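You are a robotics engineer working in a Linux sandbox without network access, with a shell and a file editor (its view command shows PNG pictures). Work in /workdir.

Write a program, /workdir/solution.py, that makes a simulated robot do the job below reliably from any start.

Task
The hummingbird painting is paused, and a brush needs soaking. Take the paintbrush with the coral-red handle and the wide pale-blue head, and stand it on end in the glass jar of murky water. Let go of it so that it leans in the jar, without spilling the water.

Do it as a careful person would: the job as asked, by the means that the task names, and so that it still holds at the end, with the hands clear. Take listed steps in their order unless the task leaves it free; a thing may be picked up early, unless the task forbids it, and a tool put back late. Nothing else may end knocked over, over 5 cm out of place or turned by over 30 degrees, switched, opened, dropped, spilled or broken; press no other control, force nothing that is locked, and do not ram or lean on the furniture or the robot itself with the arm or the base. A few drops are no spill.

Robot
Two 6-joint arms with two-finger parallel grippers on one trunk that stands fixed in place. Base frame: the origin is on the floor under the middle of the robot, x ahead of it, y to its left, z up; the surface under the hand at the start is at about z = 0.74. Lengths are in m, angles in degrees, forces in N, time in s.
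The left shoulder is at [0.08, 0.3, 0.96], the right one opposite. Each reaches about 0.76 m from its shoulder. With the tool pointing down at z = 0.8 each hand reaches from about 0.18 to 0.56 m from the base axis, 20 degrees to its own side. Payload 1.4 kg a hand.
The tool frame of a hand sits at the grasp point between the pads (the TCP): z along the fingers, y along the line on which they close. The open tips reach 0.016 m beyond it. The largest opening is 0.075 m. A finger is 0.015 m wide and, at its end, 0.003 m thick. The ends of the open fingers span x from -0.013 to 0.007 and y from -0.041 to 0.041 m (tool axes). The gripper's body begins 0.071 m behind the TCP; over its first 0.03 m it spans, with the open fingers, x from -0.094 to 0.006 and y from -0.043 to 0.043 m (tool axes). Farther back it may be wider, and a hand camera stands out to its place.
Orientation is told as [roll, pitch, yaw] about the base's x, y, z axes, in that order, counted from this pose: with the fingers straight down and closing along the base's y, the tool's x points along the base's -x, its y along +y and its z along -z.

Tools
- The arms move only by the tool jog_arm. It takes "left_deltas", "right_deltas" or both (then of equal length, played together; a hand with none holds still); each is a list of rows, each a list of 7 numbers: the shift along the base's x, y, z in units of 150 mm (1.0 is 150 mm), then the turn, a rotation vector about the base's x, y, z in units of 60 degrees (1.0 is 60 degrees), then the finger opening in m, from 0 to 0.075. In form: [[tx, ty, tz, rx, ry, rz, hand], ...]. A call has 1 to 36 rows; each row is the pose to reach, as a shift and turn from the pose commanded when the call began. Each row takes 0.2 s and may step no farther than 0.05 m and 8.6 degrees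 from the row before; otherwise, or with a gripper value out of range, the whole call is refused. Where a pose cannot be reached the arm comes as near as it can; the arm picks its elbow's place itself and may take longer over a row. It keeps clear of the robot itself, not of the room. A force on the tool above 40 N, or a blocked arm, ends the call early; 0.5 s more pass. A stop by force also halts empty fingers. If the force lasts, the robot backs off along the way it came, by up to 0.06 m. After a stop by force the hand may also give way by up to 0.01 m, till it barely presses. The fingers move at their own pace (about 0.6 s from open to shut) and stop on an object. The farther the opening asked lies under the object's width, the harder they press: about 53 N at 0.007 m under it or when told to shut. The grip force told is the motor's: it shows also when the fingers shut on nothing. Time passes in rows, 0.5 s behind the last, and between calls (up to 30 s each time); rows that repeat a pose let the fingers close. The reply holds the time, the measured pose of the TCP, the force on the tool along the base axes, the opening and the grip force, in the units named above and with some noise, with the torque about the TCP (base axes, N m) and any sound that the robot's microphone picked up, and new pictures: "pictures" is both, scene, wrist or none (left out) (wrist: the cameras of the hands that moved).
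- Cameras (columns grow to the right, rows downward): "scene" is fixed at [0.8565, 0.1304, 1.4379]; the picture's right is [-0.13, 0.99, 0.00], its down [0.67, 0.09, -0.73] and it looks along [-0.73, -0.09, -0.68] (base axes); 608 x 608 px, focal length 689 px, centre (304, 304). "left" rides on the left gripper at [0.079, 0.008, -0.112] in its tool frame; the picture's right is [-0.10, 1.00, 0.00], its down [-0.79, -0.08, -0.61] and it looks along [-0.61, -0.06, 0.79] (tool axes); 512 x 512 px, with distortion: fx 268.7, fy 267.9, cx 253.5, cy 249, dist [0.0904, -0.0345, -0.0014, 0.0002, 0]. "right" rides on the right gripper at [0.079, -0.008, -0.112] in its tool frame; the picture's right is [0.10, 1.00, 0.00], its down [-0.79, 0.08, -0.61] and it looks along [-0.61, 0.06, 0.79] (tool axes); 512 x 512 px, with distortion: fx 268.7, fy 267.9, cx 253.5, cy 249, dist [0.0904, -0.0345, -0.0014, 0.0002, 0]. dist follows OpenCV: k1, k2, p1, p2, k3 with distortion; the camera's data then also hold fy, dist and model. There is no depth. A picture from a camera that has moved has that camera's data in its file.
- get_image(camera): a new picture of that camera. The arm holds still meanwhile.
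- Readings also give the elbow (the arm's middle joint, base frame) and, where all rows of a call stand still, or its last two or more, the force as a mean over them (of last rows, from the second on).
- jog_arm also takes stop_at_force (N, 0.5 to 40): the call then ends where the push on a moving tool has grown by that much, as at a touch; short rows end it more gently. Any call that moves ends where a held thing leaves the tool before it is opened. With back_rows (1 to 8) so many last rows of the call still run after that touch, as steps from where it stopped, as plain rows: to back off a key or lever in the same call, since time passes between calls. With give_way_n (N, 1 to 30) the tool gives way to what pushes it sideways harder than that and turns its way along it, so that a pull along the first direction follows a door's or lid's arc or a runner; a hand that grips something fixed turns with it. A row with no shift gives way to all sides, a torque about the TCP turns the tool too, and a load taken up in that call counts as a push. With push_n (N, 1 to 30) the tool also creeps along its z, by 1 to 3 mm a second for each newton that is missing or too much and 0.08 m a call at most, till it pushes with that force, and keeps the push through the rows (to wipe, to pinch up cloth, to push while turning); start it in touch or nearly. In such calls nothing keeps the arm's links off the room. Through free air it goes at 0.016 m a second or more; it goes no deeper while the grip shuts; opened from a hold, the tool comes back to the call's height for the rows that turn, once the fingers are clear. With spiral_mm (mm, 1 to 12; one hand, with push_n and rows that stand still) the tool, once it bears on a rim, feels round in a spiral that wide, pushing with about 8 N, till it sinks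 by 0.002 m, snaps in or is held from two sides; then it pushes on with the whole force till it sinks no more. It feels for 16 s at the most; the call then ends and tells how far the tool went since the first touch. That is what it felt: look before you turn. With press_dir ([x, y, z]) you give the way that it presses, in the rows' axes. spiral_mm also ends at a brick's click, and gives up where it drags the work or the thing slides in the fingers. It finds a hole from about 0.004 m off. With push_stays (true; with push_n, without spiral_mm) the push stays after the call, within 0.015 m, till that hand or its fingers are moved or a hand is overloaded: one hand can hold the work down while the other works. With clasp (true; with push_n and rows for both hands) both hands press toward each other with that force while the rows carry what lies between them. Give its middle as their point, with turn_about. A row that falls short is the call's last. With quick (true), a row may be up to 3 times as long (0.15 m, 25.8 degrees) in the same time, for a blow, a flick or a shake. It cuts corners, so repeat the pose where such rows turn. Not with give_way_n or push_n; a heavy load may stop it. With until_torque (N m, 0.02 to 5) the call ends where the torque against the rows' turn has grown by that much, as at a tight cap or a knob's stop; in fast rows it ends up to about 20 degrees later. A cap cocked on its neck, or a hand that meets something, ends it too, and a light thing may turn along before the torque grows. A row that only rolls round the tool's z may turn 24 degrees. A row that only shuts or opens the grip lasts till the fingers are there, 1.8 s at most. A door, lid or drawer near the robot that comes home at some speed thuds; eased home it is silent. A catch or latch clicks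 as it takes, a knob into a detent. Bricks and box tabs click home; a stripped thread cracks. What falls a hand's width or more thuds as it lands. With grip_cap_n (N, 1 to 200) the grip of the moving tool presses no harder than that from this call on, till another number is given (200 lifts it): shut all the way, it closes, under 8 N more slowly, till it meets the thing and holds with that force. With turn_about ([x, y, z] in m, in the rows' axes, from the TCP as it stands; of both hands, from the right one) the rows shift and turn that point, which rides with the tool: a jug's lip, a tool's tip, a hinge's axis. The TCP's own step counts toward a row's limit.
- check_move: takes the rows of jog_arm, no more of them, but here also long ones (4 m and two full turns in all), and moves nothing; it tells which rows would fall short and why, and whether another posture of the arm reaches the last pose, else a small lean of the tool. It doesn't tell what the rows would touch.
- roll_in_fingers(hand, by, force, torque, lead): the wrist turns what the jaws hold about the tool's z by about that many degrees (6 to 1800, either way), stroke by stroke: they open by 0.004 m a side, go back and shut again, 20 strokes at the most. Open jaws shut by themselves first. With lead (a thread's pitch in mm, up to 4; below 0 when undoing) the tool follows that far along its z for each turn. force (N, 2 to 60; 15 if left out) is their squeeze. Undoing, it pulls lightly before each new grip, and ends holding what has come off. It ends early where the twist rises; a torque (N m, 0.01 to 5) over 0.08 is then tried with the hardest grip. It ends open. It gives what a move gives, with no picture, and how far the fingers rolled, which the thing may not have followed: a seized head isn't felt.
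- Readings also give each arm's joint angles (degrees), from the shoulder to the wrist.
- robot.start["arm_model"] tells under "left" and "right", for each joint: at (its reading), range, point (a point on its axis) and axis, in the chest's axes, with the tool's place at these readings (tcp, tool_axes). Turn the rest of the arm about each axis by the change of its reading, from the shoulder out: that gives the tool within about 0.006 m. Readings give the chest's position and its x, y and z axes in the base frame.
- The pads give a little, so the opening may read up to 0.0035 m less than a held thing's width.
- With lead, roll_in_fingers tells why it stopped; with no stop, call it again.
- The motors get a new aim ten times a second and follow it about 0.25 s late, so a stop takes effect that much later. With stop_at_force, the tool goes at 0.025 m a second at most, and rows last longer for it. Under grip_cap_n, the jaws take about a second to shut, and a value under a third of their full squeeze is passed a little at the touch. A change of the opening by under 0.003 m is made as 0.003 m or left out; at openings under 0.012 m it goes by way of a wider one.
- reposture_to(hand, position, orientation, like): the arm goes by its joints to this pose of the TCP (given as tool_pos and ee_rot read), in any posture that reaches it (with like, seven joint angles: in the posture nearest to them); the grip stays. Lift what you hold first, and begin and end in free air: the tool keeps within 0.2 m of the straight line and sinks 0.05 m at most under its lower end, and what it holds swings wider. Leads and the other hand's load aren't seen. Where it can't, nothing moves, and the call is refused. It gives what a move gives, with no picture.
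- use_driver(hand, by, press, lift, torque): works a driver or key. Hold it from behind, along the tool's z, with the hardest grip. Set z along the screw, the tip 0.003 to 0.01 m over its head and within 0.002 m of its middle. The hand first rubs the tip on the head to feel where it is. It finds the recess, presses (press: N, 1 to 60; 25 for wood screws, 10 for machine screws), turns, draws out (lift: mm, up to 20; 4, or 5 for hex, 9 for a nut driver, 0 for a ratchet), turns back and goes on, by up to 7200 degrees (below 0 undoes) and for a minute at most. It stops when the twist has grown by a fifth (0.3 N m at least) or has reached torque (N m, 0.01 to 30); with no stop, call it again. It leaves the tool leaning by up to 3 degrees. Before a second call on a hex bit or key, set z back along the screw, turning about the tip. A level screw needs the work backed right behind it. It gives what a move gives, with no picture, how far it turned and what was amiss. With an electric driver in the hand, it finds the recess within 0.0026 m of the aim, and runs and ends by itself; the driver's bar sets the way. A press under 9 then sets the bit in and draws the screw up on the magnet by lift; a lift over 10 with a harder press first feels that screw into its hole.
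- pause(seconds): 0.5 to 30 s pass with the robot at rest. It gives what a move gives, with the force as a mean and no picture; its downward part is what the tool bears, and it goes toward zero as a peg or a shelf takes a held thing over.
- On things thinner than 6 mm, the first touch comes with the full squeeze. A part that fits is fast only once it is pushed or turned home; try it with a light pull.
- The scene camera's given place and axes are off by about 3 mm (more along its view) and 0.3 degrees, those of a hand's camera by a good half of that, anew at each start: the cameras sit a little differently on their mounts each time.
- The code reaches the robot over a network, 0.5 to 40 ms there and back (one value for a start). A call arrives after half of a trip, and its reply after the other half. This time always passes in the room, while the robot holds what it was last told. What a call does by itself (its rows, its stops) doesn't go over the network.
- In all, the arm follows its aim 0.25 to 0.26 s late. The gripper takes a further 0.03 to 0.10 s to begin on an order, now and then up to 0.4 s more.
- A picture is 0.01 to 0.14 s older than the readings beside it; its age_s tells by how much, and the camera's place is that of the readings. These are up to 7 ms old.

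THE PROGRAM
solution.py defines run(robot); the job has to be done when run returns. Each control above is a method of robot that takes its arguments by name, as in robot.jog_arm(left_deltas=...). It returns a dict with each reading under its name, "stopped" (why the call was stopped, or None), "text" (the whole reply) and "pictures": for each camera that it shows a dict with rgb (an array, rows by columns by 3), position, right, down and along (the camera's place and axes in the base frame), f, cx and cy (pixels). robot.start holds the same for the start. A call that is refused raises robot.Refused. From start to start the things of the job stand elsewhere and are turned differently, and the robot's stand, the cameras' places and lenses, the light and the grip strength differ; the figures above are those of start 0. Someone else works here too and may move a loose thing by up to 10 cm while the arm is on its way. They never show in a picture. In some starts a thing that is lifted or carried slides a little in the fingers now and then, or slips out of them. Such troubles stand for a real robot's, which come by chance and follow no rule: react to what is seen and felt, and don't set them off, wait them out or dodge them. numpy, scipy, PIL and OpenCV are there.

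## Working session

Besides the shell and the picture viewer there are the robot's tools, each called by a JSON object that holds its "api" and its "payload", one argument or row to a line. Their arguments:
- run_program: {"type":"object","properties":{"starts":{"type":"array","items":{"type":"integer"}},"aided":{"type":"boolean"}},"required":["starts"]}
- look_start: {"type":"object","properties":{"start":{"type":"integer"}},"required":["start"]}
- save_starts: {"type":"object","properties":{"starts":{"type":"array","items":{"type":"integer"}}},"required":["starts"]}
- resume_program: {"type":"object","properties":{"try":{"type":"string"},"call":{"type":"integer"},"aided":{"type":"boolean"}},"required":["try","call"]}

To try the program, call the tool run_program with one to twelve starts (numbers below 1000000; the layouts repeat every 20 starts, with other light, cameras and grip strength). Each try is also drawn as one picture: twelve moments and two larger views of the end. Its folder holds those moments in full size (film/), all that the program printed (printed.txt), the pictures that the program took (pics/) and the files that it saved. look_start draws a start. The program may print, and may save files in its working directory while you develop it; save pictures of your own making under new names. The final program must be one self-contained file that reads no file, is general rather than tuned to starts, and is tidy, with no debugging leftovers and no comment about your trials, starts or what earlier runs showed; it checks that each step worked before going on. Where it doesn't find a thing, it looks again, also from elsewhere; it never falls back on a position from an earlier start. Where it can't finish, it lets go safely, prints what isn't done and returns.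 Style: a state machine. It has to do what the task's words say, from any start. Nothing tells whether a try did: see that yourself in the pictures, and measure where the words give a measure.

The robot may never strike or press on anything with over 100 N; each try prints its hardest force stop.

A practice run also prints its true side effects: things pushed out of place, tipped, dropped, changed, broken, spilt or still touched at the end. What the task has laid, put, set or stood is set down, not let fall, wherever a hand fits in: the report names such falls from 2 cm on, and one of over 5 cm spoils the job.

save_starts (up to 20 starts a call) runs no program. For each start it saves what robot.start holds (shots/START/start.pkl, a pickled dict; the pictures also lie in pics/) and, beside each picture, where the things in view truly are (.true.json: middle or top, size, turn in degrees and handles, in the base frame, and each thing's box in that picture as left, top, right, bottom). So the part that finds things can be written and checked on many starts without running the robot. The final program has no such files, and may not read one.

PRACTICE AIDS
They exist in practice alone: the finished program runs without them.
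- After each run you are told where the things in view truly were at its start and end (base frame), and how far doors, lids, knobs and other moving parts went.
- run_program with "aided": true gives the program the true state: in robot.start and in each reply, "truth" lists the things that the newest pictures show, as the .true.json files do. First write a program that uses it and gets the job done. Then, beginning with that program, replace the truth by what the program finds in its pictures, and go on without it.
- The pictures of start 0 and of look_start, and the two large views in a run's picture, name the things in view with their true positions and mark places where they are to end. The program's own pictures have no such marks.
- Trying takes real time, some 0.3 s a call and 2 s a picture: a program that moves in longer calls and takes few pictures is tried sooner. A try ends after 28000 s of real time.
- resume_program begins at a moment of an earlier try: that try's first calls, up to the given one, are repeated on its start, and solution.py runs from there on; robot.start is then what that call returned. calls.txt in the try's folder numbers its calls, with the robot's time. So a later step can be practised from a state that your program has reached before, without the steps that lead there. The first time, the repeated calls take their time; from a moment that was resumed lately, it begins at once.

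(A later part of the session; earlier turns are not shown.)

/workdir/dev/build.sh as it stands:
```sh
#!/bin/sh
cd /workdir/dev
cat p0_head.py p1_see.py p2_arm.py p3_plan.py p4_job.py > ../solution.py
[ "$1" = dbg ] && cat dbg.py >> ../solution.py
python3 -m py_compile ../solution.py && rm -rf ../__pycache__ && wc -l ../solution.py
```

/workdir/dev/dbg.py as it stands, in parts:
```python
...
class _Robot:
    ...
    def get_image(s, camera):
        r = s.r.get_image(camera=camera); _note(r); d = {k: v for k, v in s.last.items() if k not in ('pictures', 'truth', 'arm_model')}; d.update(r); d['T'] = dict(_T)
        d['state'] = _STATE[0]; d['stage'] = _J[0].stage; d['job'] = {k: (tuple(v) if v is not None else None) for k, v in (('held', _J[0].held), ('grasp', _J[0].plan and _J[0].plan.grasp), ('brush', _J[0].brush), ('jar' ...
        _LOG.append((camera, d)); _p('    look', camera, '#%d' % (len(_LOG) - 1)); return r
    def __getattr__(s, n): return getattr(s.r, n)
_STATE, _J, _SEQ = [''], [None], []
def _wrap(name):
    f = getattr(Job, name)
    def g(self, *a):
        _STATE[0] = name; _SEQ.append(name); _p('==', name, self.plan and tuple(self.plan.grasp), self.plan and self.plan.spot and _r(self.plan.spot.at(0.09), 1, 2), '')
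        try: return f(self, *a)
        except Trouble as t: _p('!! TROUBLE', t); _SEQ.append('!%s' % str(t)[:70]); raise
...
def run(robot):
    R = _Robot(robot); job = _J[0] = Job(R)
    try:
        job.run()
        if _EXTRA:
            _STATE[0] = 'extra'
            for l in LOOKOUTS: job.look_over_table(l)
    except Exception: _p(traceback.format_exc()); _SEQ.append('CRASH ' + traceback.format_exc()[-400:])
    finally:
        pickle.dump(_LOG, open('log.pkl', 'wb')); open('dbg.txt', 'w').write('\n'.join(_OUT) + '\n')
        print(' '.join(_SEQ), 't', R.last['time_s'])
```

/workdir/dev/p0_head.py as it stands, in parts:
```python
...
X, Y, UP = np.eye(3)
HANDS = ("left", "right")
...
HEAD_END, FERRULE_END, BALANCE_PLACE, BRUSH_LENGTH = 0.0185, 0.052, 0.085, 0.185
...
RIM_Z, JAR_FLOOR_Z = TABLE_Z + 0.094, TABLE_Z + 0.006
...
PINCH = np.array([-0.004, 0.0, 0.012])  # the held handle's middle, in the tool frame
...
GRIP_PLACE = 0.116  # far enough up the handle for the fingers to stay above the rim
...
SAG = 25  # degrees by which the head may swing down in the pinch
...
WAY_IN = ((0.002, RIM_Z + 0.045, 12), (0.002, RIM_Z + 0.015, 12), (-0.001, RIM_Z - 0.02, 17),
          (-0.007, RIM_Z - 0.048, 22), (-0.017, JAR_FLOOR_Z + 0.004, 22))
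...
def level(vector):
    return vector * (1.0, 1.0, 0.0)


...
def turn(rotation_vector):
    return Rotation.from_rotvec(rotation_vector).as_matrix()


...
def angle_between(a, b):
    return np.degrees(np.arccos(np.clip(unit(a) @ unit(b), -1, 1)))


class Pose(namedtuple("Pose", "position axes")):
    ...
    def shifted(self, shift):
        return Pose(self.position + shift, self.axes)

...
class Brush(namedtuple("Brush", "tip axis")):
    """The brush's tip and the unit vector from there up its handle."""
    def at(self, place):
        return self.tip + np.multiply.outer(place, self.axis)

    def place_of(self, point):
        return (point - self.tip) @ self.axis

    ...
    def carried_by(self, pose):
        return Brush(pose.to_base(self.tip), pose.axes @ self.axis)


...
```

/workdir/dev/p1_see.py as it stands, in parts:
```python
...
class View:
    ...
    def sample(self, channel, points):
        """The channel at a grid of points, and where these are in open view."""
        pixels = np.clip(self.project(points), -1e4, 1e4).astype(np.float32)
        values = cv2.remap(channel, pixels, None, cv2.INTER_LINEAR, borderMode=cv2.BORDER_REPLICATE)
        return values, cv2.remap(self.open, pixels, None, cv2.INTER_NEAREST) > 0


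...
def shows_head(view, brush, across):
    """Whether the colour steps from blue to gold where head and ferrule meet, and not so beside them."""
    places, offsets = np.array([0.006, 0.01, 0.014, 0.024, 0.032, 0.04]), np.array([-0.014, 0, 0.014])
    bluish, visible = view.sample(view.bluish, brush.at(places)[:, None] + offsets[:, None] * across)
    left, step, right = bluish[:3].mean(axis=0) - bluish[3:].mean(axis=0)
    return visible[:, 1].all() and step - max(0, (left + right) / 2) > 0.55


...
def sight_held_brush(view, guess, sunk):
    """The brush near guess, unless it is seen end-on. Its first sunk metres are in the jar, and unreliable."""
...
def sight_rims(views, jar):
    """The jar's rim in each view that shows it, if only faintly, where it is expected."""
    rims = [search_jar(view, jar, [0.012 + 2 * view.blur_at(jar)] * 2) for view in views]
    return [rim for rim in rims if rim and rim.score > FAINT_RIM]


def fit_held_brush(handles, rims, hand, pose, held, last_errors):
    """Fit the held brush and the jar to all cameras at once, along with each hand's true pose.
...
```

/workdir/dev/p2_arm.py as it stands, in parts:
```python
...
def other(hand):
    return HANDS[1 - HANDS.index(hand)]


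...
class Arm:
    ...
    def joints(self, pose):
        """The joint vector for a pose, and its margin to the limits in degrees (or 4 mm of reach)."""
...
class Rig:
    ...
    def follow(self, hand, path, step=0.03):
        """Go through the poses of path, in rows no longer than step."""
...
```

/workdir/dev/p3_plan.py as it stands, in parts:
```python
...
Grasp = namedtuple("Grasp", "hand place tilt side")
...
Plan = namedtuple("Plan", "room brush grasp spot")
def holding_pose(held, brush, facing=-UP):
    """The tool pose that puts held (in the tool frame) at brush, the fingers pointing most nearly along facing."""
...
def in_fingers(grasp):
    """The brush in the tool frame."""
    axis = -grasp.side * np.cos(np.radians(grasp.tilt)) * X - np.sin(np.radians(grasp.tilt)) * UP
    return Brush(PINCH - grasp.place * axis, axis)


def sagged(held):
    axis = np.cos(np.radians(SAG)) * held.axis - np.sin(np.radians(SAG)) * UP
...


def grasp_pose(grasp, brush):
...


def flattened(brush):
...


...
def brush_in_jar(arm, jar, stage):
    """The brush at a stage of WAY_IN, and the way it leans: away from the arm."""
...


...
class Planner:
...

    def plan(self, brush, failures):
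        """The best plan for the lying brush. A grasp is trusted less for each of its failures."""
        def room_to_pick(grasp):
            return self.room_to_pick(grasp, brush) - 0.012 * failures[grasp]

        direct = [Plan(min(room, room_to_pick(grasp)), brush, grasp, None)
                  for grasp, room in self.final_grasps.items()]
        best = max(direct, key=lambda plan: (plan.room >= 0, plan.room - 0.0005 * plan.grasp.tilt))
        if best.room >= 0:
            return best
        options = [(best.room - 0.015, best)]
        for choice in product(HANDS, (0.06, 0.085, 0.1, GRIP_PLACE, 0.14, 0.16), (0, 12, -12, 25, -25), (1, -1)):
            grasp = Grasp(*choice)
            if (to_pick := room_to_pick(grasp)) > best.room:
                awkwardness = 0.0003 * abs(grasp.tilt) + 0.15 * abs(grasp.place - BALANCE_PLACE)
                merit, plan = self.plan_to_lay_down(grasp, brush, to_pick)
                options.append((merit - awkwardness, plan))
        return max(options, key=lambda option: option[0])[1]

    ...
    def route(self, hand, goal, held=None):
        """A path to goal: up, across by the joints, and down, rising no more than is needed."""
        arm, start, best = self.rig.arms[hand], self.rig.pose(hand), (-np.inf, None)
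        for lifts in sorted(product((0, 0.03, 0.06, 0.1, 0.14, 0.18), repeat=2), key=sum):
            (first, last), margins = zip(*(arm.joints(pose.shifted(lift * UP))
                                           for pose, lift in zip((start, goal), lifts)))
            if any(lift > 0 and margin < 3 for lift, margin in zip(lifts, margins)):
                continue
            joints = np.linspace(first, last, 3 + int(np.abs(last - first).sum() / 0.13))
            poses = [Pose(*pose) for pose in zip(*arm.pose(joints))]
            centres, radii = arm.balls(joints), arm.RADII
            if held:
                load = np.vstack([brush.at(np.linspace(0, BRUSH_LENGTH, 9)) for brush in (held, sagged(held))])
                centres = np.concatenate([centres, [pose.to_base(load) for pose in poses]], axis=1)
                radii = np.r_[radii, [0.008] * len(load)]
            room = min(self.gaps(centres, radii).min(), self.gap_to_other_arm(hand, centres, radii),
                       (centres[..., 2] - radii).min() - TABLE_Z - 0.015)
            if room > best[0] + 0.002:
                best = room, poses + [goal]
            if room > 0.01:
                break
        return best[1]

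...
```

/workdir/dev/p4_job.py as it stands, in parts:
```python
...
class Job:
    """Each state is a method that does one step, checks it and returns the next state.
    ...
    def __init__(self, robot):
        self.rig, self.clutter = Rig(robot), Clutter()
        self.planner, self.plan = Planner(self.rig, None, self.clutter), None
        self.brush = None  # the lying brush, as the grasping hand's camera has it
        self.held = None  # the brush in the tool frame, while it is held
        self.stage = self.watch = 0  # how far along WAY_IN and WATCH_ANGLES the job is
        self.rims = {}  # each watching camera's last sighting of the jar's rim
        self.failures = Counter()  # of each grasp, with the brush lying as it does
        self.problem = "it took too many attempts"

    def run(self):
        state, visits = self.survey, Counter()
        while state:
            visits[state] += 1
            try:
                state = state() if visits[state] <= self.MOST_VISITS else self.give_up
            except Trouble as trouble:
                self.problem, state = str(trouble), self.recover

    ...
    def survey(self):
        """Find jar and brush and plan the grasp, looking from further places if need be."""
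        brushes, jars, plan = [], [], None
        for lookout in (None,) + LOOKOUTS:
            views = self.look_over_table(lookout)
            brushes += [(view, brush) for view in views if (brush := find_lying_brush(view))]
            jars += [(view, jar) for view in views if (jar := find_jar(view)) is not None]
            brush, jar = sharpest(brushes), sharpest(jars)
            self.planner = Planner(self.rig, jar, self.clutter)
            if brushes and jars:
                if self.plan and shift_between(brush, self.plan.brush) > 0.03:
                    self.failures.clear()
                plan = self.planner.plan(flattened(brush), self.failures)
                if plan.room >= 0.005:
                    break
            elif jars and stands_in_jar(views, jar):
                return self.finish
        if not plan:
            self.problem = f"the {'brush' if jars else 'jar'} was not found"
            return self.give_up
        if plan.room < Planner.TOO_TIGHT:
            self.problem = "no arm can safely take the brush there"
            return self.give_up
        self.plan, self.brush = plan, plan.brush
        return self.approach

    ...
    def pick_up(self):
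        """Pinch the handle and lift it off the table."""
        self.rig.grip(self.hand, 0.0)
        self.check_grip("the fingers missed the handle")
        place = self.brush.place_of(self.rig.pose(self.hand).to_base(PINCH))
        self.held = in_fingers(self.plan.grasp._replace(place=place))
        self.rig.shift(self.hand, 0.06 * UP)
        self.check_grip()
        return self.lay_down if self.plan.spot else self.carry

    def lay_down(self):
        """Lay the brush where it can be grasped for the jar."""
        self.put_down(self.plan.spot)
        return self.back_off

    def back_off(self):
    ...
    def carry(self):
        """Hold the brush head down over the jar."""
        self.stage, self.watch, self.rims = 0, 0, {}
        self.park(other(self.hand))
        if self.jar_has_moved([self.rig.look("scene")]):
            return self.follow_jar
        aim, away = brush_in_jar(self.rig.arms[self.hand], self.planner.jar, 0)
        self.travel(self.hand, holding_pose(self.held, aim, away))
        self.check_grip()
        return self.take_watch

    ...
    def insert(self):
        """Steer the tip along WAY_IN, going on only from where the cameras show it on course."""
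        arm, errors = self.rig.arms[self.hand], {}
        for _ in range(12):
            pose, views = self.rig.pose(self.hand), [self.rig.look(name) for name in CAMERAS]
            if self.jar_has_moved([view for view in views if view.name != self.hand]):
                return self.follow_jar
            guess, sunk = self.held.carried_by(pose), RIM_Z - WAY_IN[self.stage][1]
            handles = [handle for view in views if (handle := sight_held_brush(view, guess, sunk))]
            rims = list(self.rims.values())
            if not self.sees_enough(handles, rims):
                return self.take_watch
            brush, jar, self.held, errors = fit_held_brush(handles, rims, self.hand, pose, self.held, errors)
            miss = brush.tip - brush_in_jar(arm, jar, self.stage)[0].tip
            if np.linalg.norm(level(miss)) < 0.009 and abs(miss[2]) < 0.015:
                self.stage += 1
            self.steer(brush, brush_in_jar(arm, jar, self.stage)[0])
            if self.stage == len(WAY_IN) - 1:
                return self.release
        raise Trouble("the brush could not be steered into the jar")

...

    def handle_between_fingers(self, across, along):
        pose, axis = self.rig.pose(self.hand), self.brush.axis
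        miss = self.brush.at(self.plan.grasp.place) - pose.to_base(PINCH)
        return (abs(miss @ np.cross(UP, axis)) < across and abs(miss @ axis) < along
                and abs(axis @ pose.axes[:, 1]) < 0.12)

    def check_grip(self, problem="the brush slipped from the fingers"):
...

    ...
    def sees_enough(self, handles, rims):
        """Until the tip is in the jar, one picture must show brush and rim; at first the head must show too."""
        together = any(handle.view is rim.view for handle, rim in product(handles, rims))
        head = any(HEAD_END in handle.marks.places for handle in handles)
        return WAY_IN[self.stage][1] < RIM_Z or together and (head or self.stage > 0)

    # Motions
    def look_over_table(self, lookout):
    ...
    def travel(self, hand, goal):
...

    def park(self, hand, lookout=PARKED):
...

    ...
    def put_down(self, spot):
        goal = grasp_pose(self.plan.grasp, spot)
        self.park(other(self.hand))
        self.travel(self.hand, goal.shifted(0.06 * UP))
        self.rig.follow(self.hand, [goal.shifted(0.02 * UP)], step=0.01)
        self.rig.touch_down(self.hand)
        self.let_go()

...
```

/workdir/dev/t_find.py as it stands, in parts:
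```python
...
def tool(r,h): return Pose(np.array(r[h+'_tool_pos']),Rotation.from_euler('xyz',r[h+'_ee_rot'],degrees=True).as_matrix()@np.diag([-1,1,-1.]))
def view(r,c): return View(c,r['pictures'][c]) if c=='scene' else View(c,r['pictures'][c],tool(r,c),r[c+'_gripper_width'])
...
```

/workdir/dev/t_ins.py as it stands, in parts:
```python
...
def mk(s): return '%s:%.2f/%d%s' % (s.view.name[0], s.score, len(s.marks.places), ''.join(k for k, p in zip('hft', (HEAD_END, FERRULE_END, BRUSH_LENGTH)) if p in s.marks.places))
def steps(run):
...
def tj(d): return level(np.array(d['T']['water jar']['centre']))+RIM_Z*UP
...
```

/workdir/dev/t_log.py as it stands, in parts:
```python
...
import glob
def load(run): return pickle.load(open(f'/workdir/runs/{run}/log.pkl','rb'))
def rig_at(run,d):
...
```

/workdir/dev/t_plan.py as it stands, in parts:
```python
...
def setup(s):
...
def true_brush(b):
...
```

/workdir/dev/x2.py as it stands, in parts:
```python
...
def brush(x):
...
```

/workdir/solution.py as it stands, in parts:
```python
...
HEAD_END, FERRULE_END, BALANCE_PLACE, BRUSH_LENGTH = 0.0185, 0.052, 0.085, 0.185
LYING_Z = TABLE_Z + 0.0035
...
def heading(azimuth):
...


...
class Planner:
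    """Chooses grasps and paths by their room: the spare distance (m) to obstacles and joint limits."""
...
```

View /tmp/a.png

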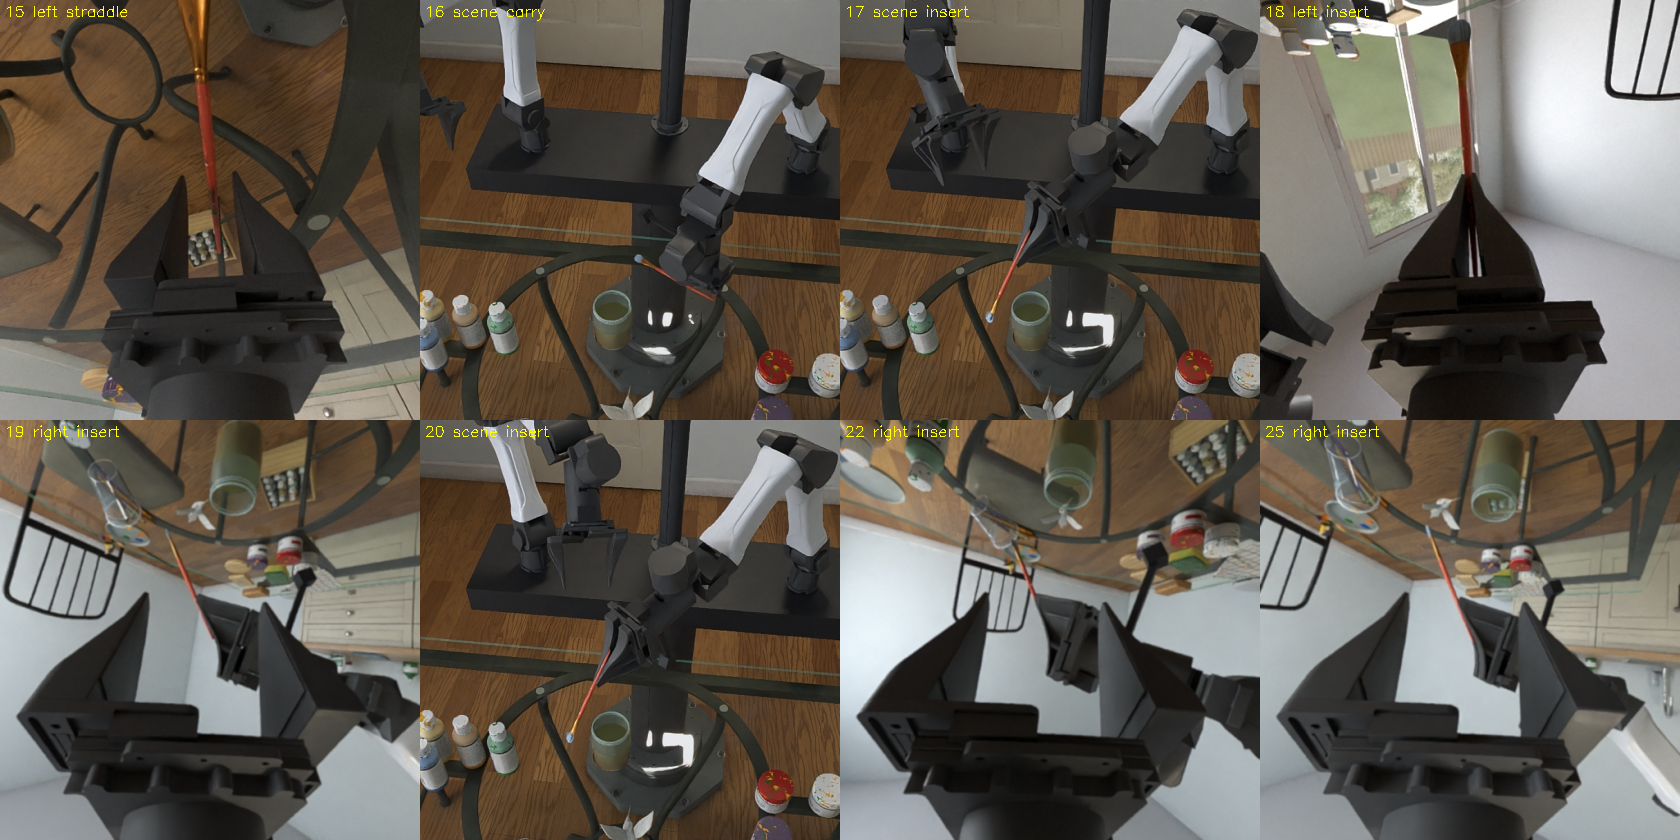

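```bash
cd /workdir
for r in runs/00[789]_* runs/010_*; do echo -n "$(basename $r | cut -c2-3,10-):$(grep 'fit B' $r/dbg.txt | grep 'st 0' | head -1 | sed -E 's/.*place ([0-9]*) tilt ([-0-9]*).*/\1,\2/') "; done; echo
cd dev && cat > t_x.py <<'E'
from t_plan import *
def piv(held,a):
    axis=np.cos(np.radians(a))*held.axis-np.sin(np.radians(a))*UP
    return Brush(PINCH-held.place_of(PINCH)*axis,axis)
for s in range(20):
    d,rig,t=setup(s); jar=level(np.array(t['water jar']['centre']))+RIM_Z*UP; line=f'{s:2d} {jar[:2].round(2)}'
    for h in HANDS:
        arm=rig.arms[h]; line+=' | '+h[0]
        for a in (0,25,45,65,85):
            held=piv(in_fingers(Grasp(h,GRIP_PLACE,0,1)),a); ms=[]
            for st in range(5):
                b,away=brush_in_jar(arm,jar,st); ms.append(arm.joints(holding_pose(held,b,away))[1])
            line+=' %4.0f'%min(ms)
    print(line)
E
python3 t_x.py
```

```text
070:116,26 071:129,-2 074:118,0 076:119,15 081:119,0 0810: 0811:118,1 0812:117,3 082:119,1 083:118,1 085:120,2 087:116,15 088:114,4 089:119,21 0910:113,0 0913:115,-3 0914:121,-1 0915:118,10 0916:119,9 0917:114,-2 0918:112,-0 0919:112,-4 097:113,-5 1020:114,2 1021:114,3 1022:114,7 1023:117,-0 1024:118,-0 1025:118,1 1026:117,2 1029:115,10 1031: 1034:119,5 1036:117,1 1037:117,-1 
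 0 [ 0.48 -0.09] | l   36   12  -10  -31  -50 | r   39   37   15   -8  -25
 1 [0.52 0.12] | l   43   31    9  -12  -31 | r   23    0  -22  -44  -63
 2 [0.52 0.15] | l   42   33   11  -10  -29 | r   17   -6  -28  -49  -69
 3 [0.5  0.14] | l   40   36   14   -7  -26 | r   23    0  -22  -44  -63
 4 [0.48 0.02] | l   45   27    5  -16  -35 | r   47   23    1  -21  -39
 5 [0.5  0.19] | l   37   40   17   -8  -23 | r   14   -9  -31  -53  -72
 6 [0.6  0.15] | l   38   14   -8  -30  -48 | r    3  -20  -42  -63  -83
 7 [0.54 0.02] | l   40   17   -5  -27  -46 | r   35   11  -11  -32  -51
 8 [0.6  0.16] | l   39   16   -6  -28  -47 | r    1  -21  -43  -65  -84
 9 [0.53 0.15] | l   43   31    9  -12  -31 | r   16   -7  -29  -51  -70
10 [0.59 0.13] | l   38   15   -7  -29  -48 | r    8  -15  -37  -59  -78
11 [ 0.46 -0.07] | l   41   18   -4  -26  -45 | r   40   37   14   -7  -25
12 [0.42 0.04] | l   33   43   21   -6  -24 | r   44   30    7  -14  -33
13 [ 0.52 -0.02] | l   39   16   -7  -28  -47 | r   43   20   -2  -24  -43
14 [0.49 0.13] | l   39   38   16   -8  -24 | r   26    2  -20  -41  -60
15 [ 0.49 -0.05] | l   40   16   -6  -27  -46 | r   43   30    8  -13  -32
16 [0.56 0.2 ] | l   46   26    4  -17  -36 | r    1  -21  -43  -65  -84
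17 [0.49 0.17] | l   36   40   18   -8  -23 | r   19   -4  -26  -48  -67
18 [0.49 0.06] | l   43   30    8  -13  -32 | r   37   14   -8  -30  -49
19 [0.48 0.01] | l   45   27    5  -16  -35 | r   47   24    2  -19  -38
```

```bash
cd /workdir/dev && python3 - <<'E'
from t_plan import *
def piv(held,a):
    axis=np.cos(np.radians(a))*held.axis-np.sin(np.radians(a))*UP
    return Brush(PINCH-held.place_of(PINCH)*axis,axis)
for s in (0,1,6,7,11,13,16):
    d,rig,t=setup(s); jar=level(np.array(t['water jar']['centre']))+RIM_Z*UP; line=f'{s:2d} {jar[:2].round(2)}'
    arm=rig.arms['left']
    for a in (30,45,60):
        held=piv(in_fingers(Grasp('left',GRIP_PLACE,0,1)),a); line+=' |'
        for st in range(5):
            b,away=brush_in_jar(arm,jar,st); line+=' %4.0f'%arm.joints(holding_pose(held,b,away))[1]
    print(line)
E
grep -n "sagged\|SAG" p*.py
```

```text
 0 [ 0.48 -0.09] |   10   14   11    7   12 |   -6   -3   -6  -10   -5 |  -23  -19  -22  -26  -21
 1 [0.52 0.12] |   27   31   29   26   31 |   11   15   12    9   15 |   -5   -1   -4   -7   -2
 6 [0.6  0.15] |   12   15   12    9   14 |   -5   -1   -4   -8   -3 |  -21  -18  -21  -24  -19
 7 [0.54 0.02] |   14   18   15   11   16 |   -2    1   -2   -5   -0 |  -19  -15  -18  -22  -17
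11 [ 0.46 -0.07] |   15   19   16   12   17 |   -1    2   -1   -4    1 |  -18  -14  -17  -21  -16
13 [ 0.52 -0.02] |   13   17   14   10   15 |   -3    0   -3   -7   -1 |  -20  -16  -19  -23  -18
16 [0.56 0.2 ] |   23   27   24   21   26 |    6   10    7    4    9 |  -10   -6   -9  -12   -7
p0_head.py:43:SAG = 25  # degrees by which the head may swing down in the pinch
p3_plan.py:26:def sagged(held):
p3_plan.py:27:    axis = np.cos(np.radians(SAG)) * held.axis - np.sin(np.radians(SAG)) * UP
p3_plan.py:120:        for held in (in_fingers(grasp), sagged(in_fingers(grasp))):
p3_plan.py:192:                load = np.vstack([brush.at(np.linspace(0, BRUSH_LENGTH, 9)) for brush in (held, sagged(held))])
```

```bash
cd /workdir/dev && python3 - <<'E'
def sub(f,*pairs):
    p=open(f).read()
    for a,b in pairs:
        assert p.count(a)==1,(f,a,p.count(a))
        p=p.replace(a,b)
    open(f,'w').write(p)
sub('p0_head.py',("SAG = 25  # degrees by which the head may swing down in the pinch\n","PIVOTS = (0, 25, 50, 75)  # degrees by which the heavier end may swing down in the pinch\n"))
sub('p3_plan.py',('''def sagged(held):
    axis = np.cos(np.radians(SAG)) * held.axis - np.sin(np.radians(SAG)) * UP
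    return Brush(PINCH - held.place_of(PINCH) * axis, axis)
''','''def pivoted(held, degrees):
    place = held.place_of(PINCH)
    axis = turn(np.copysign(np.radians(degrees), held.axis[0] * (place - BALANCE_PLACE)) * Y) @ held.axis
    return Brush(held.at(place) - place * axis, axis)
'''),
("        for held in (in_fingers(grasp), sagged(in_fingers(grasp))):\n","        for held in (pivoted(in_fingers(grasp), degrees) for degrees in PIVOTS[:2]):\n"),
("load = np.vstack([brush.at(np.linspace(0, BRUSH_LENGTH, 9)) for brush in (held, sagged(held))])","load = np.vstack([pivoted(held, degrees).at(np.linspace(0, BRUSH_LENGTH, 9)) for degrees in PIVOTS])"),
("(0, 0.03, 0.06, 0.1, 0.14, 0.18), repeat=2","(0, 0.03, 0.06, 0.1, 0.14, 0.18, 0.21), repeat=2"),
('''    def plan(self, brush, failures):
        """The best plan for the lying brush. A grasp is trusted less for each of its failures."""
''','''    def plan(self, brush, failures, moves):
        """The best plan for the lying brush.

        A grasp is trusted less for each of its failures, and moving the brush
        first promises less for each of the moves already made.
        """
'''),
("        options = [(best.room - 0.015, best)]\n","        options = [(best.room + 0.015 * (moves - 1) if best.room > self.TOO_TIGHT else best.room - 0.015, best)]\n"))
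sub('p4_job.py',
("""        self.failures = Counter()  # of each grasp, with the brush lying as it does
""","""        self.failures = Counter()  # of each grasp, with the brush lying as it does
        self.moves = 0  # how often the brush has been laid down since it was last carried to the jar
"""),
("self.planner.plan(flattened(brush), self.failures)","self.planner.plan(flattened(brush), self.failures, self.moves)"),
("""        self.put_down(self.plan.spot)
        return self.back_off
""","""        self.failures.clear()
        self.moves += 1
        self.put_down(self.plan.spot)
        return self.back_off
"""),
("        self.stage, self.watch, self.rims = 0, 0, {}\n","        self.stage, self.watch, self.moves, self.rims = 0, 0, 0, {}\n"),
("""            guess, sunk = self.held.carried_by(pose), RIM_Z - WAY_IN[self.stage][1]
            handles = [handle for view in views if (handle := sight_held_brush(view, guess, sunk))]
            rims = list(self.rims.values())
""","""            handles, rims = self.track_held_brush(views), list(self.rims.values())
"""),
('''    def handle_between_fingers(''','''    def track_held_brush(self, views):
        """The views' sightings of the held brush. On the way to the jar it may have swung far in the pinch."""
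        pose, sunk, matches = self.rig.pose(self.hand), RIM_Z - WAY_IN[self.stage][1], []
        for degrees in PIVOTS if self.stage == 0 else (0,):
            held = pivoted(self.held, degrees)
            handles = [handle for view in views if (handle := sight_held_brush(view, held.carried_by(pose), sunk))]
            matches.append((sum(handle.score for handle in handles) - 0.006 * degrees, held, handles))
        _, self.held, handles = max(matches, key=lambda match: match[0])
        return handles

    def handle_between_fingers('''),
('''        goal = grasp_pose(self.plan.grasp, spot)
        self.park(other(self.hand))
        self.travel(self.hand, goal.shifted(0.06 * UP))
        self.rig.follow(self.hand, [goal.shifted(0.02 * UP)], step=0.01)
''','''        """Lay the brush on spot. If its head droops, that lands first and the hand swings down about it."""
        goal, place = grasp_pose(self.plan.grasp, spot).shifted(0.02 * UP), self.held.place_of(PINCH)
        droop = np.radians(angle_between(self.held.axis, in_fingers(self.plan.grasp).axis))
        arc = [goal.shifted(place * ((np.cos(angle) - 1) * spot.axis + np.sin(angle) * UP))
               for angle in np.linspace(0, droop, 1 + int(droop / 0.15))[::-1]]
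        self.park(other(self.hand))
        self.travel(self.hand, arc[0].shifted(0.04 * UP))
        self.rig.follow(self.hand, arc, step=0.01)
'''))
E
sed -n '/def plan(self/,/def plan_to_lay_down/p' p3_plan.py; grep -n "\.plan(" t_*.py
```

```text
    def plan(self, brush, failures, moves):
        """The best plan for the lying brush.

        A grasp is trusted less for each of its failures, and moving the brush
        first promises less for each of the moves already made.
        """
        def room_to_pick(grasp):
            return self.room_to_pick(grasp, brush) - 0.012 * failures[grasp]

        direct = [Plan(min(room, room_to_pick(grasp)), brush, grasp, None)
                  for grasp, room in self.final_grasps.items()]
        best = max(direct, key=lambda plan: (plan.room >= 0, plan.room - 0.0005 * plan.grasp.tilt))
        if best.room >= 0:
            return best
        options = [(best.room + 0.015 * (moves - 1) if best.room > self.TOO_TIGHT else best.room - 0.015, best)]
        for choice in product(HANDS, (0.06, 0.085, 0.1, GRIP_PLACE, 0.14, 0.16), (0, 12, -12, 25, -25), (1, -1)):
            grasp = Grasp(*choice)
            if (to_pick := room_to_pick(grasp)) > best.room:
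                awkwardness = 0.0003 * abs(grasp.tilt) + 0.15 * abs(grasp.place - BALANCE_PLACE)
                merit, plan = self.plan_to_lay_down(grasp, brush, to_pick)
                options.append((merit - awkwardness, plan))
        return max(options, key=lambda option: option[0])[1]

    def plan_to_lay_down(self, grasp, brush, to_pick=ENOUGH):
t_mc.py:21:        p=P.plan(B,Counter()); arm=rig.arms[p.grasp.hand]; q=grasp_pose(p.grasp,B)
t_mc.py:23:        nxt=P.plan(p.spot,Counter()) if p.spot else p
t_plan.py:15:        jar=level(np.array(t['water jar']['centre']))+RIM_Z*UP; B=true_brush(t['wide paintbrush']); P=Planner(rig,jar,C); p=P.plan(B,Counter())
t_plan.py:17:        if p.spot: p2=P.plan(p.spot,Counter()); q=f"-> {p.spot.at(0.09)[:2].round(2)} turn {angle_between(p.spot.axis,B.axis):.0f} then {p2.room*1000:.0f} {tuple(p2.grasp)} {p2.spot is None}"
```

```bash
cd /workdir/dev && cat > sub.py <<'E'
def sub(f,*pairs):
    p=open(f).read()
    for a,b in pairs:
        assert p.count(a)==1,(f,a,p.count(a))
        p=p.replace(a,b)
    open(f,'w').write(p)
E
python3 - <<'E'
from sub import sub
sub('p3_plan.py',
('''        A grasp is trusted less for each of its failures, and moving the brush
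        first promises less for each of the moves already made.
''','''        A grasp is trusted less for each of its failures. The more moves the brush
        has already had, the less room is asked for before going straight to the jar.
'''),
("        if best.room >= 0:\n            return best\n","        if best.room >= max(-0.005 * moves, self.TOO_TIGHT):\n            return best\n"),
("[(best.room + 0.015 * (moves - 1) if best.room > self.TOO_TIGHT else best.room - 0.015, best)]","[(best.room - 0.015, best)]"))
sub('p4_job.py',
("""        self.moves = 0  # how often the brush has been laid down since it was last carried to the jar
""","""        self.visits = Counter()  # to each state
"""),
("self.failures, self.moves)","self.failures, self.visits[self.lay_down])"),
("        self.moves += 1\n",""),
("        self.stage, self.watch, self.moves, self.rims = 0, 0, 0, {}\n","        self.stage, self.watch, self.rims = 0, 0, {}\n"),
("""        state, visits = self.survey, Counter()
        while state:
            visits[state] += 1
            try:
                state = state() if visits[state] <= self.MOST_VISITS else self.give_up
""","""        state = self.survey
        while state:
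            self.visits[state] += 1
            try:
                state = state() if self.visits[state] <= self.MOST_VISITS else self.give_up
"""))
E
sed -i 's/Counter())/Counter(),0)/g' t_mc.py t_plan.py
cat > t_piv.py <<'E'
"""first insert look of each run with the PIVOTS hypotheses; and carry-route room"""
from t_ins import *
exec(open('p4_job.py').read())
for run in sorted(os.path.basename(p) for g in sys.argv[1].split(',') for p in glob.glob('/workdir/runs/'+g)):
    for i,views,d in steps(run):
        j=d['job']; job=Job.__new__(Job); job.rig=rig_at(run,d); job.stage=0; job.held=Brush(*j['held']); job.plan=Plan(0,None,Grasp(*j['grasp']),None)
        t0=time.time(); hs=job.track_held_brush(views); dt=time.time()-t0; t=np.degrees(np.arcsin(-job.held.axis[2])); rims=sight_rims(views,np.array(j['jar']))
        b,J,h,E=fit_held_brush(hs,rims,job.hand,job.rig.pose(job.hand),job.held,{}); T=true_brush(d['T']['wide paintbrush'])
        print(run,'hyp %.0f fit %.0f place %.0f'%(t,np.degrees(np.arcsin(-h.axis[2])),1000*h.place_of(PINCH)),[mk(x) for x in hs],job.sees_enough(hs,rims),((b.tip-J-T.tip+tj(d))*1000).round(),'%.1fs'%dt,flush=True); break
E
OMP_NUM_THREADS=1 python3 t_piv.py '010_*' > /tmp/i1.txt 2>&1 & OMP_NUM_THREADS=1 python3 t_piv.py '009_*,008_start9,008_start7' > /tmp/i2.txt 2>&1; wait; cat /tmp/i1.txt /tmp/i2.txt
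```

```text
010_start20 hyp -0 fit 2 place 114 ['s:1.46/18hft', 'l:1.15/7f', 'r:1.42/17hft'] True [ 2.  1. -3.] 0.4s
010_start21 hyp -0 fit 3 place 114 ['s:1.56/18hft', 'l:1.18/7f', 'r:1.29/16hft'] True [ 2. -0. -2.] 0.3s
010_start22 hyp 8 fit 7 place 114 ['s:1.46/18hft', 'l:1.34/7f', 'r:1.34/17hft'] True [ 1. -0. -3.] 0.3s
010_start23 hyp -0 fit -0 place 117 ['l:1.13/7f', 'r:1.15/17hft'] True [-1. -4.  0.] 0.3s
010_start24 hyp -0 fit -0 place 118 ['s:1.43/16hft', 'l:1.02/16ft', 'r:1.35/7f'] True [ 2. -2. -2.] 0.3s
010_start25 hyp -0 fit 1 place 118 ['s:1.28/14ft', 'l:1.24/7f', 'r:1.03/15t'] False [-2. -4. -2.] 0.3s
010_start26 hyp -0 fit 2 place 117 ['s:1.56/18hft', 'l:1.16/7f', 'r:1.48/16hft'] True [ 0. -1. -1.] 0.3s
010_start29 hyp 8 fit 10 place 115 ['s:1.67/18hft', 'l:1.23/7f', 'r:1.20/17hft'] True [-1. -0. -5.] 0.3s
010_start31 hyp 50 fit 45 place 126 ['s:1.59/18hft', 'l:1.29/11hf', 'r:1.33/17ft'] True [ 71. -65.   1.] 0.3s
010_start34 hyp -0 fit 5 place 119 ['s:1.50/18hft', 'l:1.07/7f', 'r:0.99/13'] True [ 0.  1. -6.] 0.3s
010_start36 hyp -0 fit 1 place 117 ['s:1.57/18hft', 'l:1.19/7f', 'r:1.52/16hft'] True [ 3.  1. -2.] 0.3s
010_start37 hyp -0 fit -1 place 117 ['s:1.31/18hft', 'l:1.17/7f', 'r:1.24/16ft'] True [-2. -2. -0.] 0.4s
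008_start7 hyp -0 fit 15 place 116 ['s:1.53/18hft', 'l:1.22/7f', 'r:1.32/17hft'] True [ 2.  2. -3.] 0.3s
008_start9 hyp -0 fit 21 place 120 ['s:1.10/13hft', 'l:1.16/7f', 'r:1.46/18hft'] True [ 3. -0. -1.] 0.3s
009_start10 hyp -0 fit 0 place 113 ['s:1.52/17hft', 'l:1.25/7f', 'r:1.43/16hft'] True [-0. -0. -3.] 0.3s
009_start13 hyp -0 fit -2 place 115 ['s:1.35/18hft', 'l:1.12/16hft', 'r:1.14/6f'] True [ 3. -0. -2.] 0.3s
009_start14 hyp -0 fit -1 place 121 ['s:0.92/16t', 'l:1.21/15ft', 'r:1.23/8f'] False [-5.  2.  1.] 0.3s
009_start15 hyp 8 fit 10 place 118 ['s:1.52/18hft', 'l:1.27/16ft', 'r:1.12/7f'] True [-0.  0. -4.] 0.3s
009_start16 hyp 8 fit 10 place 119 ['s:1.47/18hft', 'l:1.03/7f', 'r:1.53/16hft'] True [ 0. -1. -1.] 0.3s
009_start17 hyp -0 fit -2 place 114 ['s:1.21/18hft', 'l:1.21/6f', 'r:1.24/16ft'] True [ 1. -2. -0.] 0.3s
009_start18 hyp -0 fit -0 place 112 ['s:1.42/18hft', 'l:1.12/15ft', 'r:1.27/7f'] True [-2.  4. -1.] 0.3s
009_start19 hyp -0 fit -4 place 112 ['s:1.46/18hft', 'l:1.19/16ft', 'r:1.13/6f'] True [ 3. -2. -2.] 0.3s
009_start7 hyp -0 fit -5 place 114 ['s:1.39/18hft', 'l:1.20/7f', 'r:1.32/17hft'] True [ 1.  2. -2.] 0.3s
```

```bash
cd /workdir/dev
cat > t_x.py <<'E'
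from t_ins import *
G=shows_head.__globals__; vals=[]
def sh(view,brush,across):
    places, offsets = np.array([0.006, 0.01, 0.014, 0.024, 0.032, 0.04]), np.array([-0.014, 0, 0.014])
    bluish, visible = view.sample(view.bluish, brush.at(places)[:, None] + offsets[:, None] * across)
    left, step, right = bluish[:3].mean(axis=0) - bluish[3:].mean(axis=0)
    vals.append('%s%s %.2f(%.2f)'%(view.name[0],'' if visible[:,1].all() else '!',step-max(0,(left+right)/2),step)); return False
G['shows_head']=sh
for run in sorted(os.path.basename(p) for g in sys.argv[1].split(',') for p in glob.glob('/workdir/runs/'+g)):
    for i,views,d in steps(run):
        j=d['job']; hand=j['grasp'][0]; g=Brush(*j['held']).carried_by(tool(d,hand)); out=[]
        for flip in (0,1):
            vals.clear()
            for v in views:
                if v.name!=hand: sight_held_brush(v,Brush(g.at(BRUSH_LENGTH+FERRULE_END),-g.axis) if flip else g,-1)
            out.append(' '.join(vals))
        print(run,i,out[0],'   FLIP',out[1],flush=True); break
E
OMP_NUM_THREADS=1 python3 t_x.py '010_*,008_*' > /tmp/i1.txt 2>&1 & OMP_NUM_THREADS=1 python3 t_x.py '009_*' > /tmp/i2.txt 2>&1; wait; cat /tmp/i1.txt /tmp/i2.txt
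```

```text
008_start1 40 r 1.01(1.01)    FLIP r 0.00(0.00)
008_start11 20 s -0.02(-0.02) l 0.85(0.92)    FLIP s -0.01(0.03) l -0.02(0.00)
008_start12 17 s 1.24(1.27) l 0.71(0.71)    FLIP s -0.00(-0.00) l 0.00(0.00)
008_start2 20 s 1.14(1.41) r 0.44(0.44)    FLIP s -0.03(0.02) r 0.00(0.01)
008_start3 16 s 1.37(1.38) r 1.09(1.09)    FLIP s -0.01(-0.00) r 0.00(0.01)
008_start5 17 s 1.00(1.00) r -0.03(-0.03)    FLIP s 0.04(0.04) r 0.00(0.01)
008_start7 130 s 0.72(1.00) r 0.80(0.82)    FLIP s 0.23(0.23) r 0.00(0.01)
008_start8 35 s 1.39(1.42) r 0.91(1.05)    FLIP s 0.25(0.26) r -0.00(0.00)
008_start9 27 s 0.65(0.67) r 1.02(1.02)    FLIP s -0.07(-0.07) r 0.00(0.00)
010_start20 17 s 1.25(1.26) r 0.73(0.89)    FLIP s -0.00(-0.00) r! -0.07(-0.07)
010_start21 17 s 1.20(1.47) r 1.05(1.05)    FLIP s -0.00(0.01) r! 0.00(0.00)
010_start22 20 s 1.51(1.51) r 0.81(0.81)    FLIP s -0.01(0.02) r! 0.00(0.00)
010_start23 25 s 0.20(0.20) r 0.69(0.69)    FLIP s 0.52(0.52) r 0.00(0.01)
010_start24 18 s 1.14(1.14) l 0.10(0.10)    FLIP s 0.13(0.22) l -0.01(0.01)
010_start25 17 s 0.47(1.02) r 0.18(0.18)    FLIP s 0.02(0.02) r -0.00(-0.00)
010_start26 17 s 1.17(1.21) r 1.02(1.02)    FLIP s -0.04(-0.04) r! 0.01(0.01)
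010_start29 44 s 1.43(1.43) r 0.94(0.94)    FLIP s -0.01(-0.01) r! 0.00(0.00)
010_start31 17 s 0.03(0.03)    FLIP s -0.05(0.01)
010_start34 17 s 1.17(1.17) r 0.46(0.58)    FLIP s -0.01(-0.01) r! -0.02(-0.02)
010_start36 17 s 1.45(1.45) r 1.14(1.14)    FLIP s 0.54(0.79) r! 0.00(0.00)
010_start37 26 s 1.32(1.43) r 0.37(0.37)    FLIP s 0.23(0.23) r 0.01(0.01)
009_start10 9 s 1.16(1.16) r 1.27(1.30)    FLIP s -0.20(-0.02) r! -0.00(-0.00)
009_start13 16 s 0.81(0.81) l 0.66(0.66)    FLIP s 0.16(0.18) l 0.05(0.06)
009_start14 9 s 0.11(0.11) l 0.48(0.97)    FLIP s 0.00(0.00) l -0.01(-0.01)
009_start15 18 s 1.08(1.08) l 0.43(0.48)    FLIP s 0.13(0.13) l -0.02(-0.02)
009_start16 34 s 0.99(1.04) r 1.36(1.36)    FLIP s -0.01(-0.01) r! 0.00(0.00)
009_start17 35 s 0.91(0.98) r 0.48(0.48)    FLIP s 0.03(0.03) r 0.00(0.00)
009_start18 10 s 1.09(1.13) l 0.48(0.48)    FLIP s -0.21(0.02) l 0.01(0.02)
009_start19 17 s 0.79(0.92) l 0.39(0.39)    FLIP s 0.03(0.03) l -0.06(-0.04)
009_start7 26 s 0.87(1.09) r 0.74(0.83)    FLIP s -0.21(-0.21) r 0.00(0.00)
```

```bash
cd /workdir/dev && python3 - <<'E'
from sub import sub
sub('p4_job.py',
("""        self.rims = {}  # each watching camera's last sighting of the jar's rim
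""","""        self.rims = {}  # each watching camera's last sighting of the jar's rim
        self.head_checks = 0  # how often the head has been seen at the end that goes into the jar
"""),
("""        self.check_grip()
        return self.lay_down if self.plan.spot else self.carry
""","""        self.check_grip()
        self.head_checks += not self.plan.spot
        return self.lay_down if self.plan.spot else self.carry
"""),
('''        """Until the tip is in the jar, one picture must show brush and rim; at first the head must show too."""
        together = any(handle.view is rim.view for handle, rim in product(handles, rims))
        head = any(HEAD_END in handle.marks.places for handle in handles)
        return WAY_IN[self.stage][1] < RIM_Z or together and (head or self.stage > 0)
''','''        """Until the tip is in the jar, one picture must show brush and rim, and the head must have shown twice."""
        self.head_checks += any(HEAD_END in handle.marks.places for handle in handles)
        together = any(handle.view is rim.view for handle, rim in product(handles, rims))
        return WAY_IN[self.stage][1] < RIM_Z or together and self.head_checks >= 2
'''))
sub('dbg.py',
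("""    R = _Robot(robot); job = _J[0] = Job(R)
    try:
""","""    R = _Robot(robot)
    if _HOOK and 'arm_model' not in R.start:
        R.start = dict(R.start, arm_model=_ARMS); R.start.setdefault('chest position', [0, 0, 0.96])
    job = _J[0] = Job(R)
    try:
        if _HOOK: _HOOK(job)
"""),
("_STATE, _J, _SEQ = [''], [None], []\n","_STATE, _J, _SEQ = [''], [None], []\n_HOOK = None\n"))
import pickle,numpy as np
d=pickle.load(open('/workdir/shots/31/start.pkl','rb'))
arms={h:{'point':np.round(d['arm_model'][h]['point'],4).tolist()} for h in('left','right')}
open('hook_piv.py','w').write(f'''_ARMS = {arms}
def _HOOK(job):
    job.look_over_table(None); g = Grasp('left', GRIP_PLACE, 0, 1)
    job.planner = Planner(job.rig, np.array([0.4673, -0.0698, RIM_Z]), job.clutter)
    job.brush = Brush(np.array([0.315, -0.046, LYING_Z]), heading(np.radians(60.)))
    job.plan = Plan(0.02, job.brush, g, None); job.held = in_fingers(g); job.rig.openings['left'] = 0.0; job.head_checks = 1
    real = job.survey
    def first():
        del job.survey; return job.take_watch
    job.survey = first
''')
E
sh build.sh dbg; cat hook_piv.py >> ../solution.py; sed -n '71,80p' ../runs/010_start31/calls.txt
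```

```text
1264 ../solution.py
71 73.9 s jog_arm
72 75.4 s jog_arm
73 75.4 s get_image
74 80.4 s jog_arm
75 82.8 s jog_arm
76 87.7 s jog_arm
77 89.4 s jog_arm
78 89.4 s get_image
79 89.5 s get_image
80 89.5 s get_image
```

{"api": "resume_program", "payload": {
  "try": "010_start31",
  "call": 75,
  "aided": true
}}

```text
start 31: the program ran to its end; ended at 210 s after 87 calls; force stops 0; side effects: none; picture: runs/011_start31/film.png
truly, at the start (base frame, m): wide paintbrush middle [0.307, -0.05, 0.744], turned 14.0 degrees; water jar middle [0.465, -0.068, 0.787], turned 90.0 degrees; bottle cap middle [0.515, -0.263, 0.857], turned -95.0 degrees; bottle cap middle [0.508, -0.33, 0.857], turned -100.0 degrees; bottle of green paint middle [0.515, -0.263, 0.801], turned -95.0 degrees; bottle cap middle [0.505, -0.395, 0.857], turned -80.0 degrees; bottle of orange paint middle [0.508, -0.33, 0.801], turned -100.0 degrees; pot lid middle [0.525, 0.23, 0.787], turned -90.0 degrees; bottle cap middle [0.562, -0.385, 0.857], turned -70.0 degrees; bottle of yellow paint middle [0.505, -0.395, 0.801], turned -80.0 degrees; pot of red paint middle [0.525, 0.23, 0.765], turned -90.0 degrees; bottle of blue paint middle [0.562, -0.385, 0.801], turned -70.0 degrees; pot lid middle [0.522, 0.325, 0.787], turned -90.0 degrees; pot of white paint middle [0.522, 0.325, 0.765], turned -90.0 degrees; pot lid middle [0.615, 0.22, 0.787], turned -90.0 degrees
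truly, at the end (base frame, m): wide paintbrush middle [0.477, -0.085, 0.821], turned 133.0 degrees; water jar middle [0.468, -0.071, 0.787], turned 95.0 degrees; bottle cap middle [0.505, -0.395, 0.857], turned -80.0 degrees; bottle cap middle [0.508, -0.33, 0.857], turned -100.0 degrees; bottle of yellow paint middle [0.505, -0.395, 0.801], turned -80.0 degrees; bottle cap middle [0.562, -0.385, 0.857], turned -70.0 degrees; bottle cap middle [0.515, -0.263, 0.857], turned -95.0 degrees; bottle of orange paint middle [0.508, -0.33, 0.801], turned -100.0 degrees; pot lid middle [0.522, 0.325, 0.787], turned -90.0 degrees; bottle of blue paint middle [0.562, -0.385, 0.801], turned -70.0 degrees; bottle of green paint middle [0.515, -0.263, 0.801], turned -95.0 degrees; pot of white paint middle [0.522, 0.325, 0.765], turned -90.0 degrees; pot lid middle [0.525, 0.23, 0.787], turned -90.0 degrees; turntable plate middle [0.57, -0.58, 0.787], turned to -0.0 degrees (shut 0.0, open 360.0); pot of red paint middle [0.525, 0.23, 0.765], turned -90.0 degrees; painting turntable middle [0.57, -0.58, 0.76], turned 0.0 degrees
truly, parts that move: turntable plate turns from 0 (shut) to 360 (open) degrees: -0 at the start, -0 to -0 on the way, -0 at the end
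Done: the brush leans head down in the jar.
take_watch insert !a pose was out of the left arm's reach recover lay_down back_off survey approach straddle pick_up carry take_watch insert release survey finish t 210.2
```

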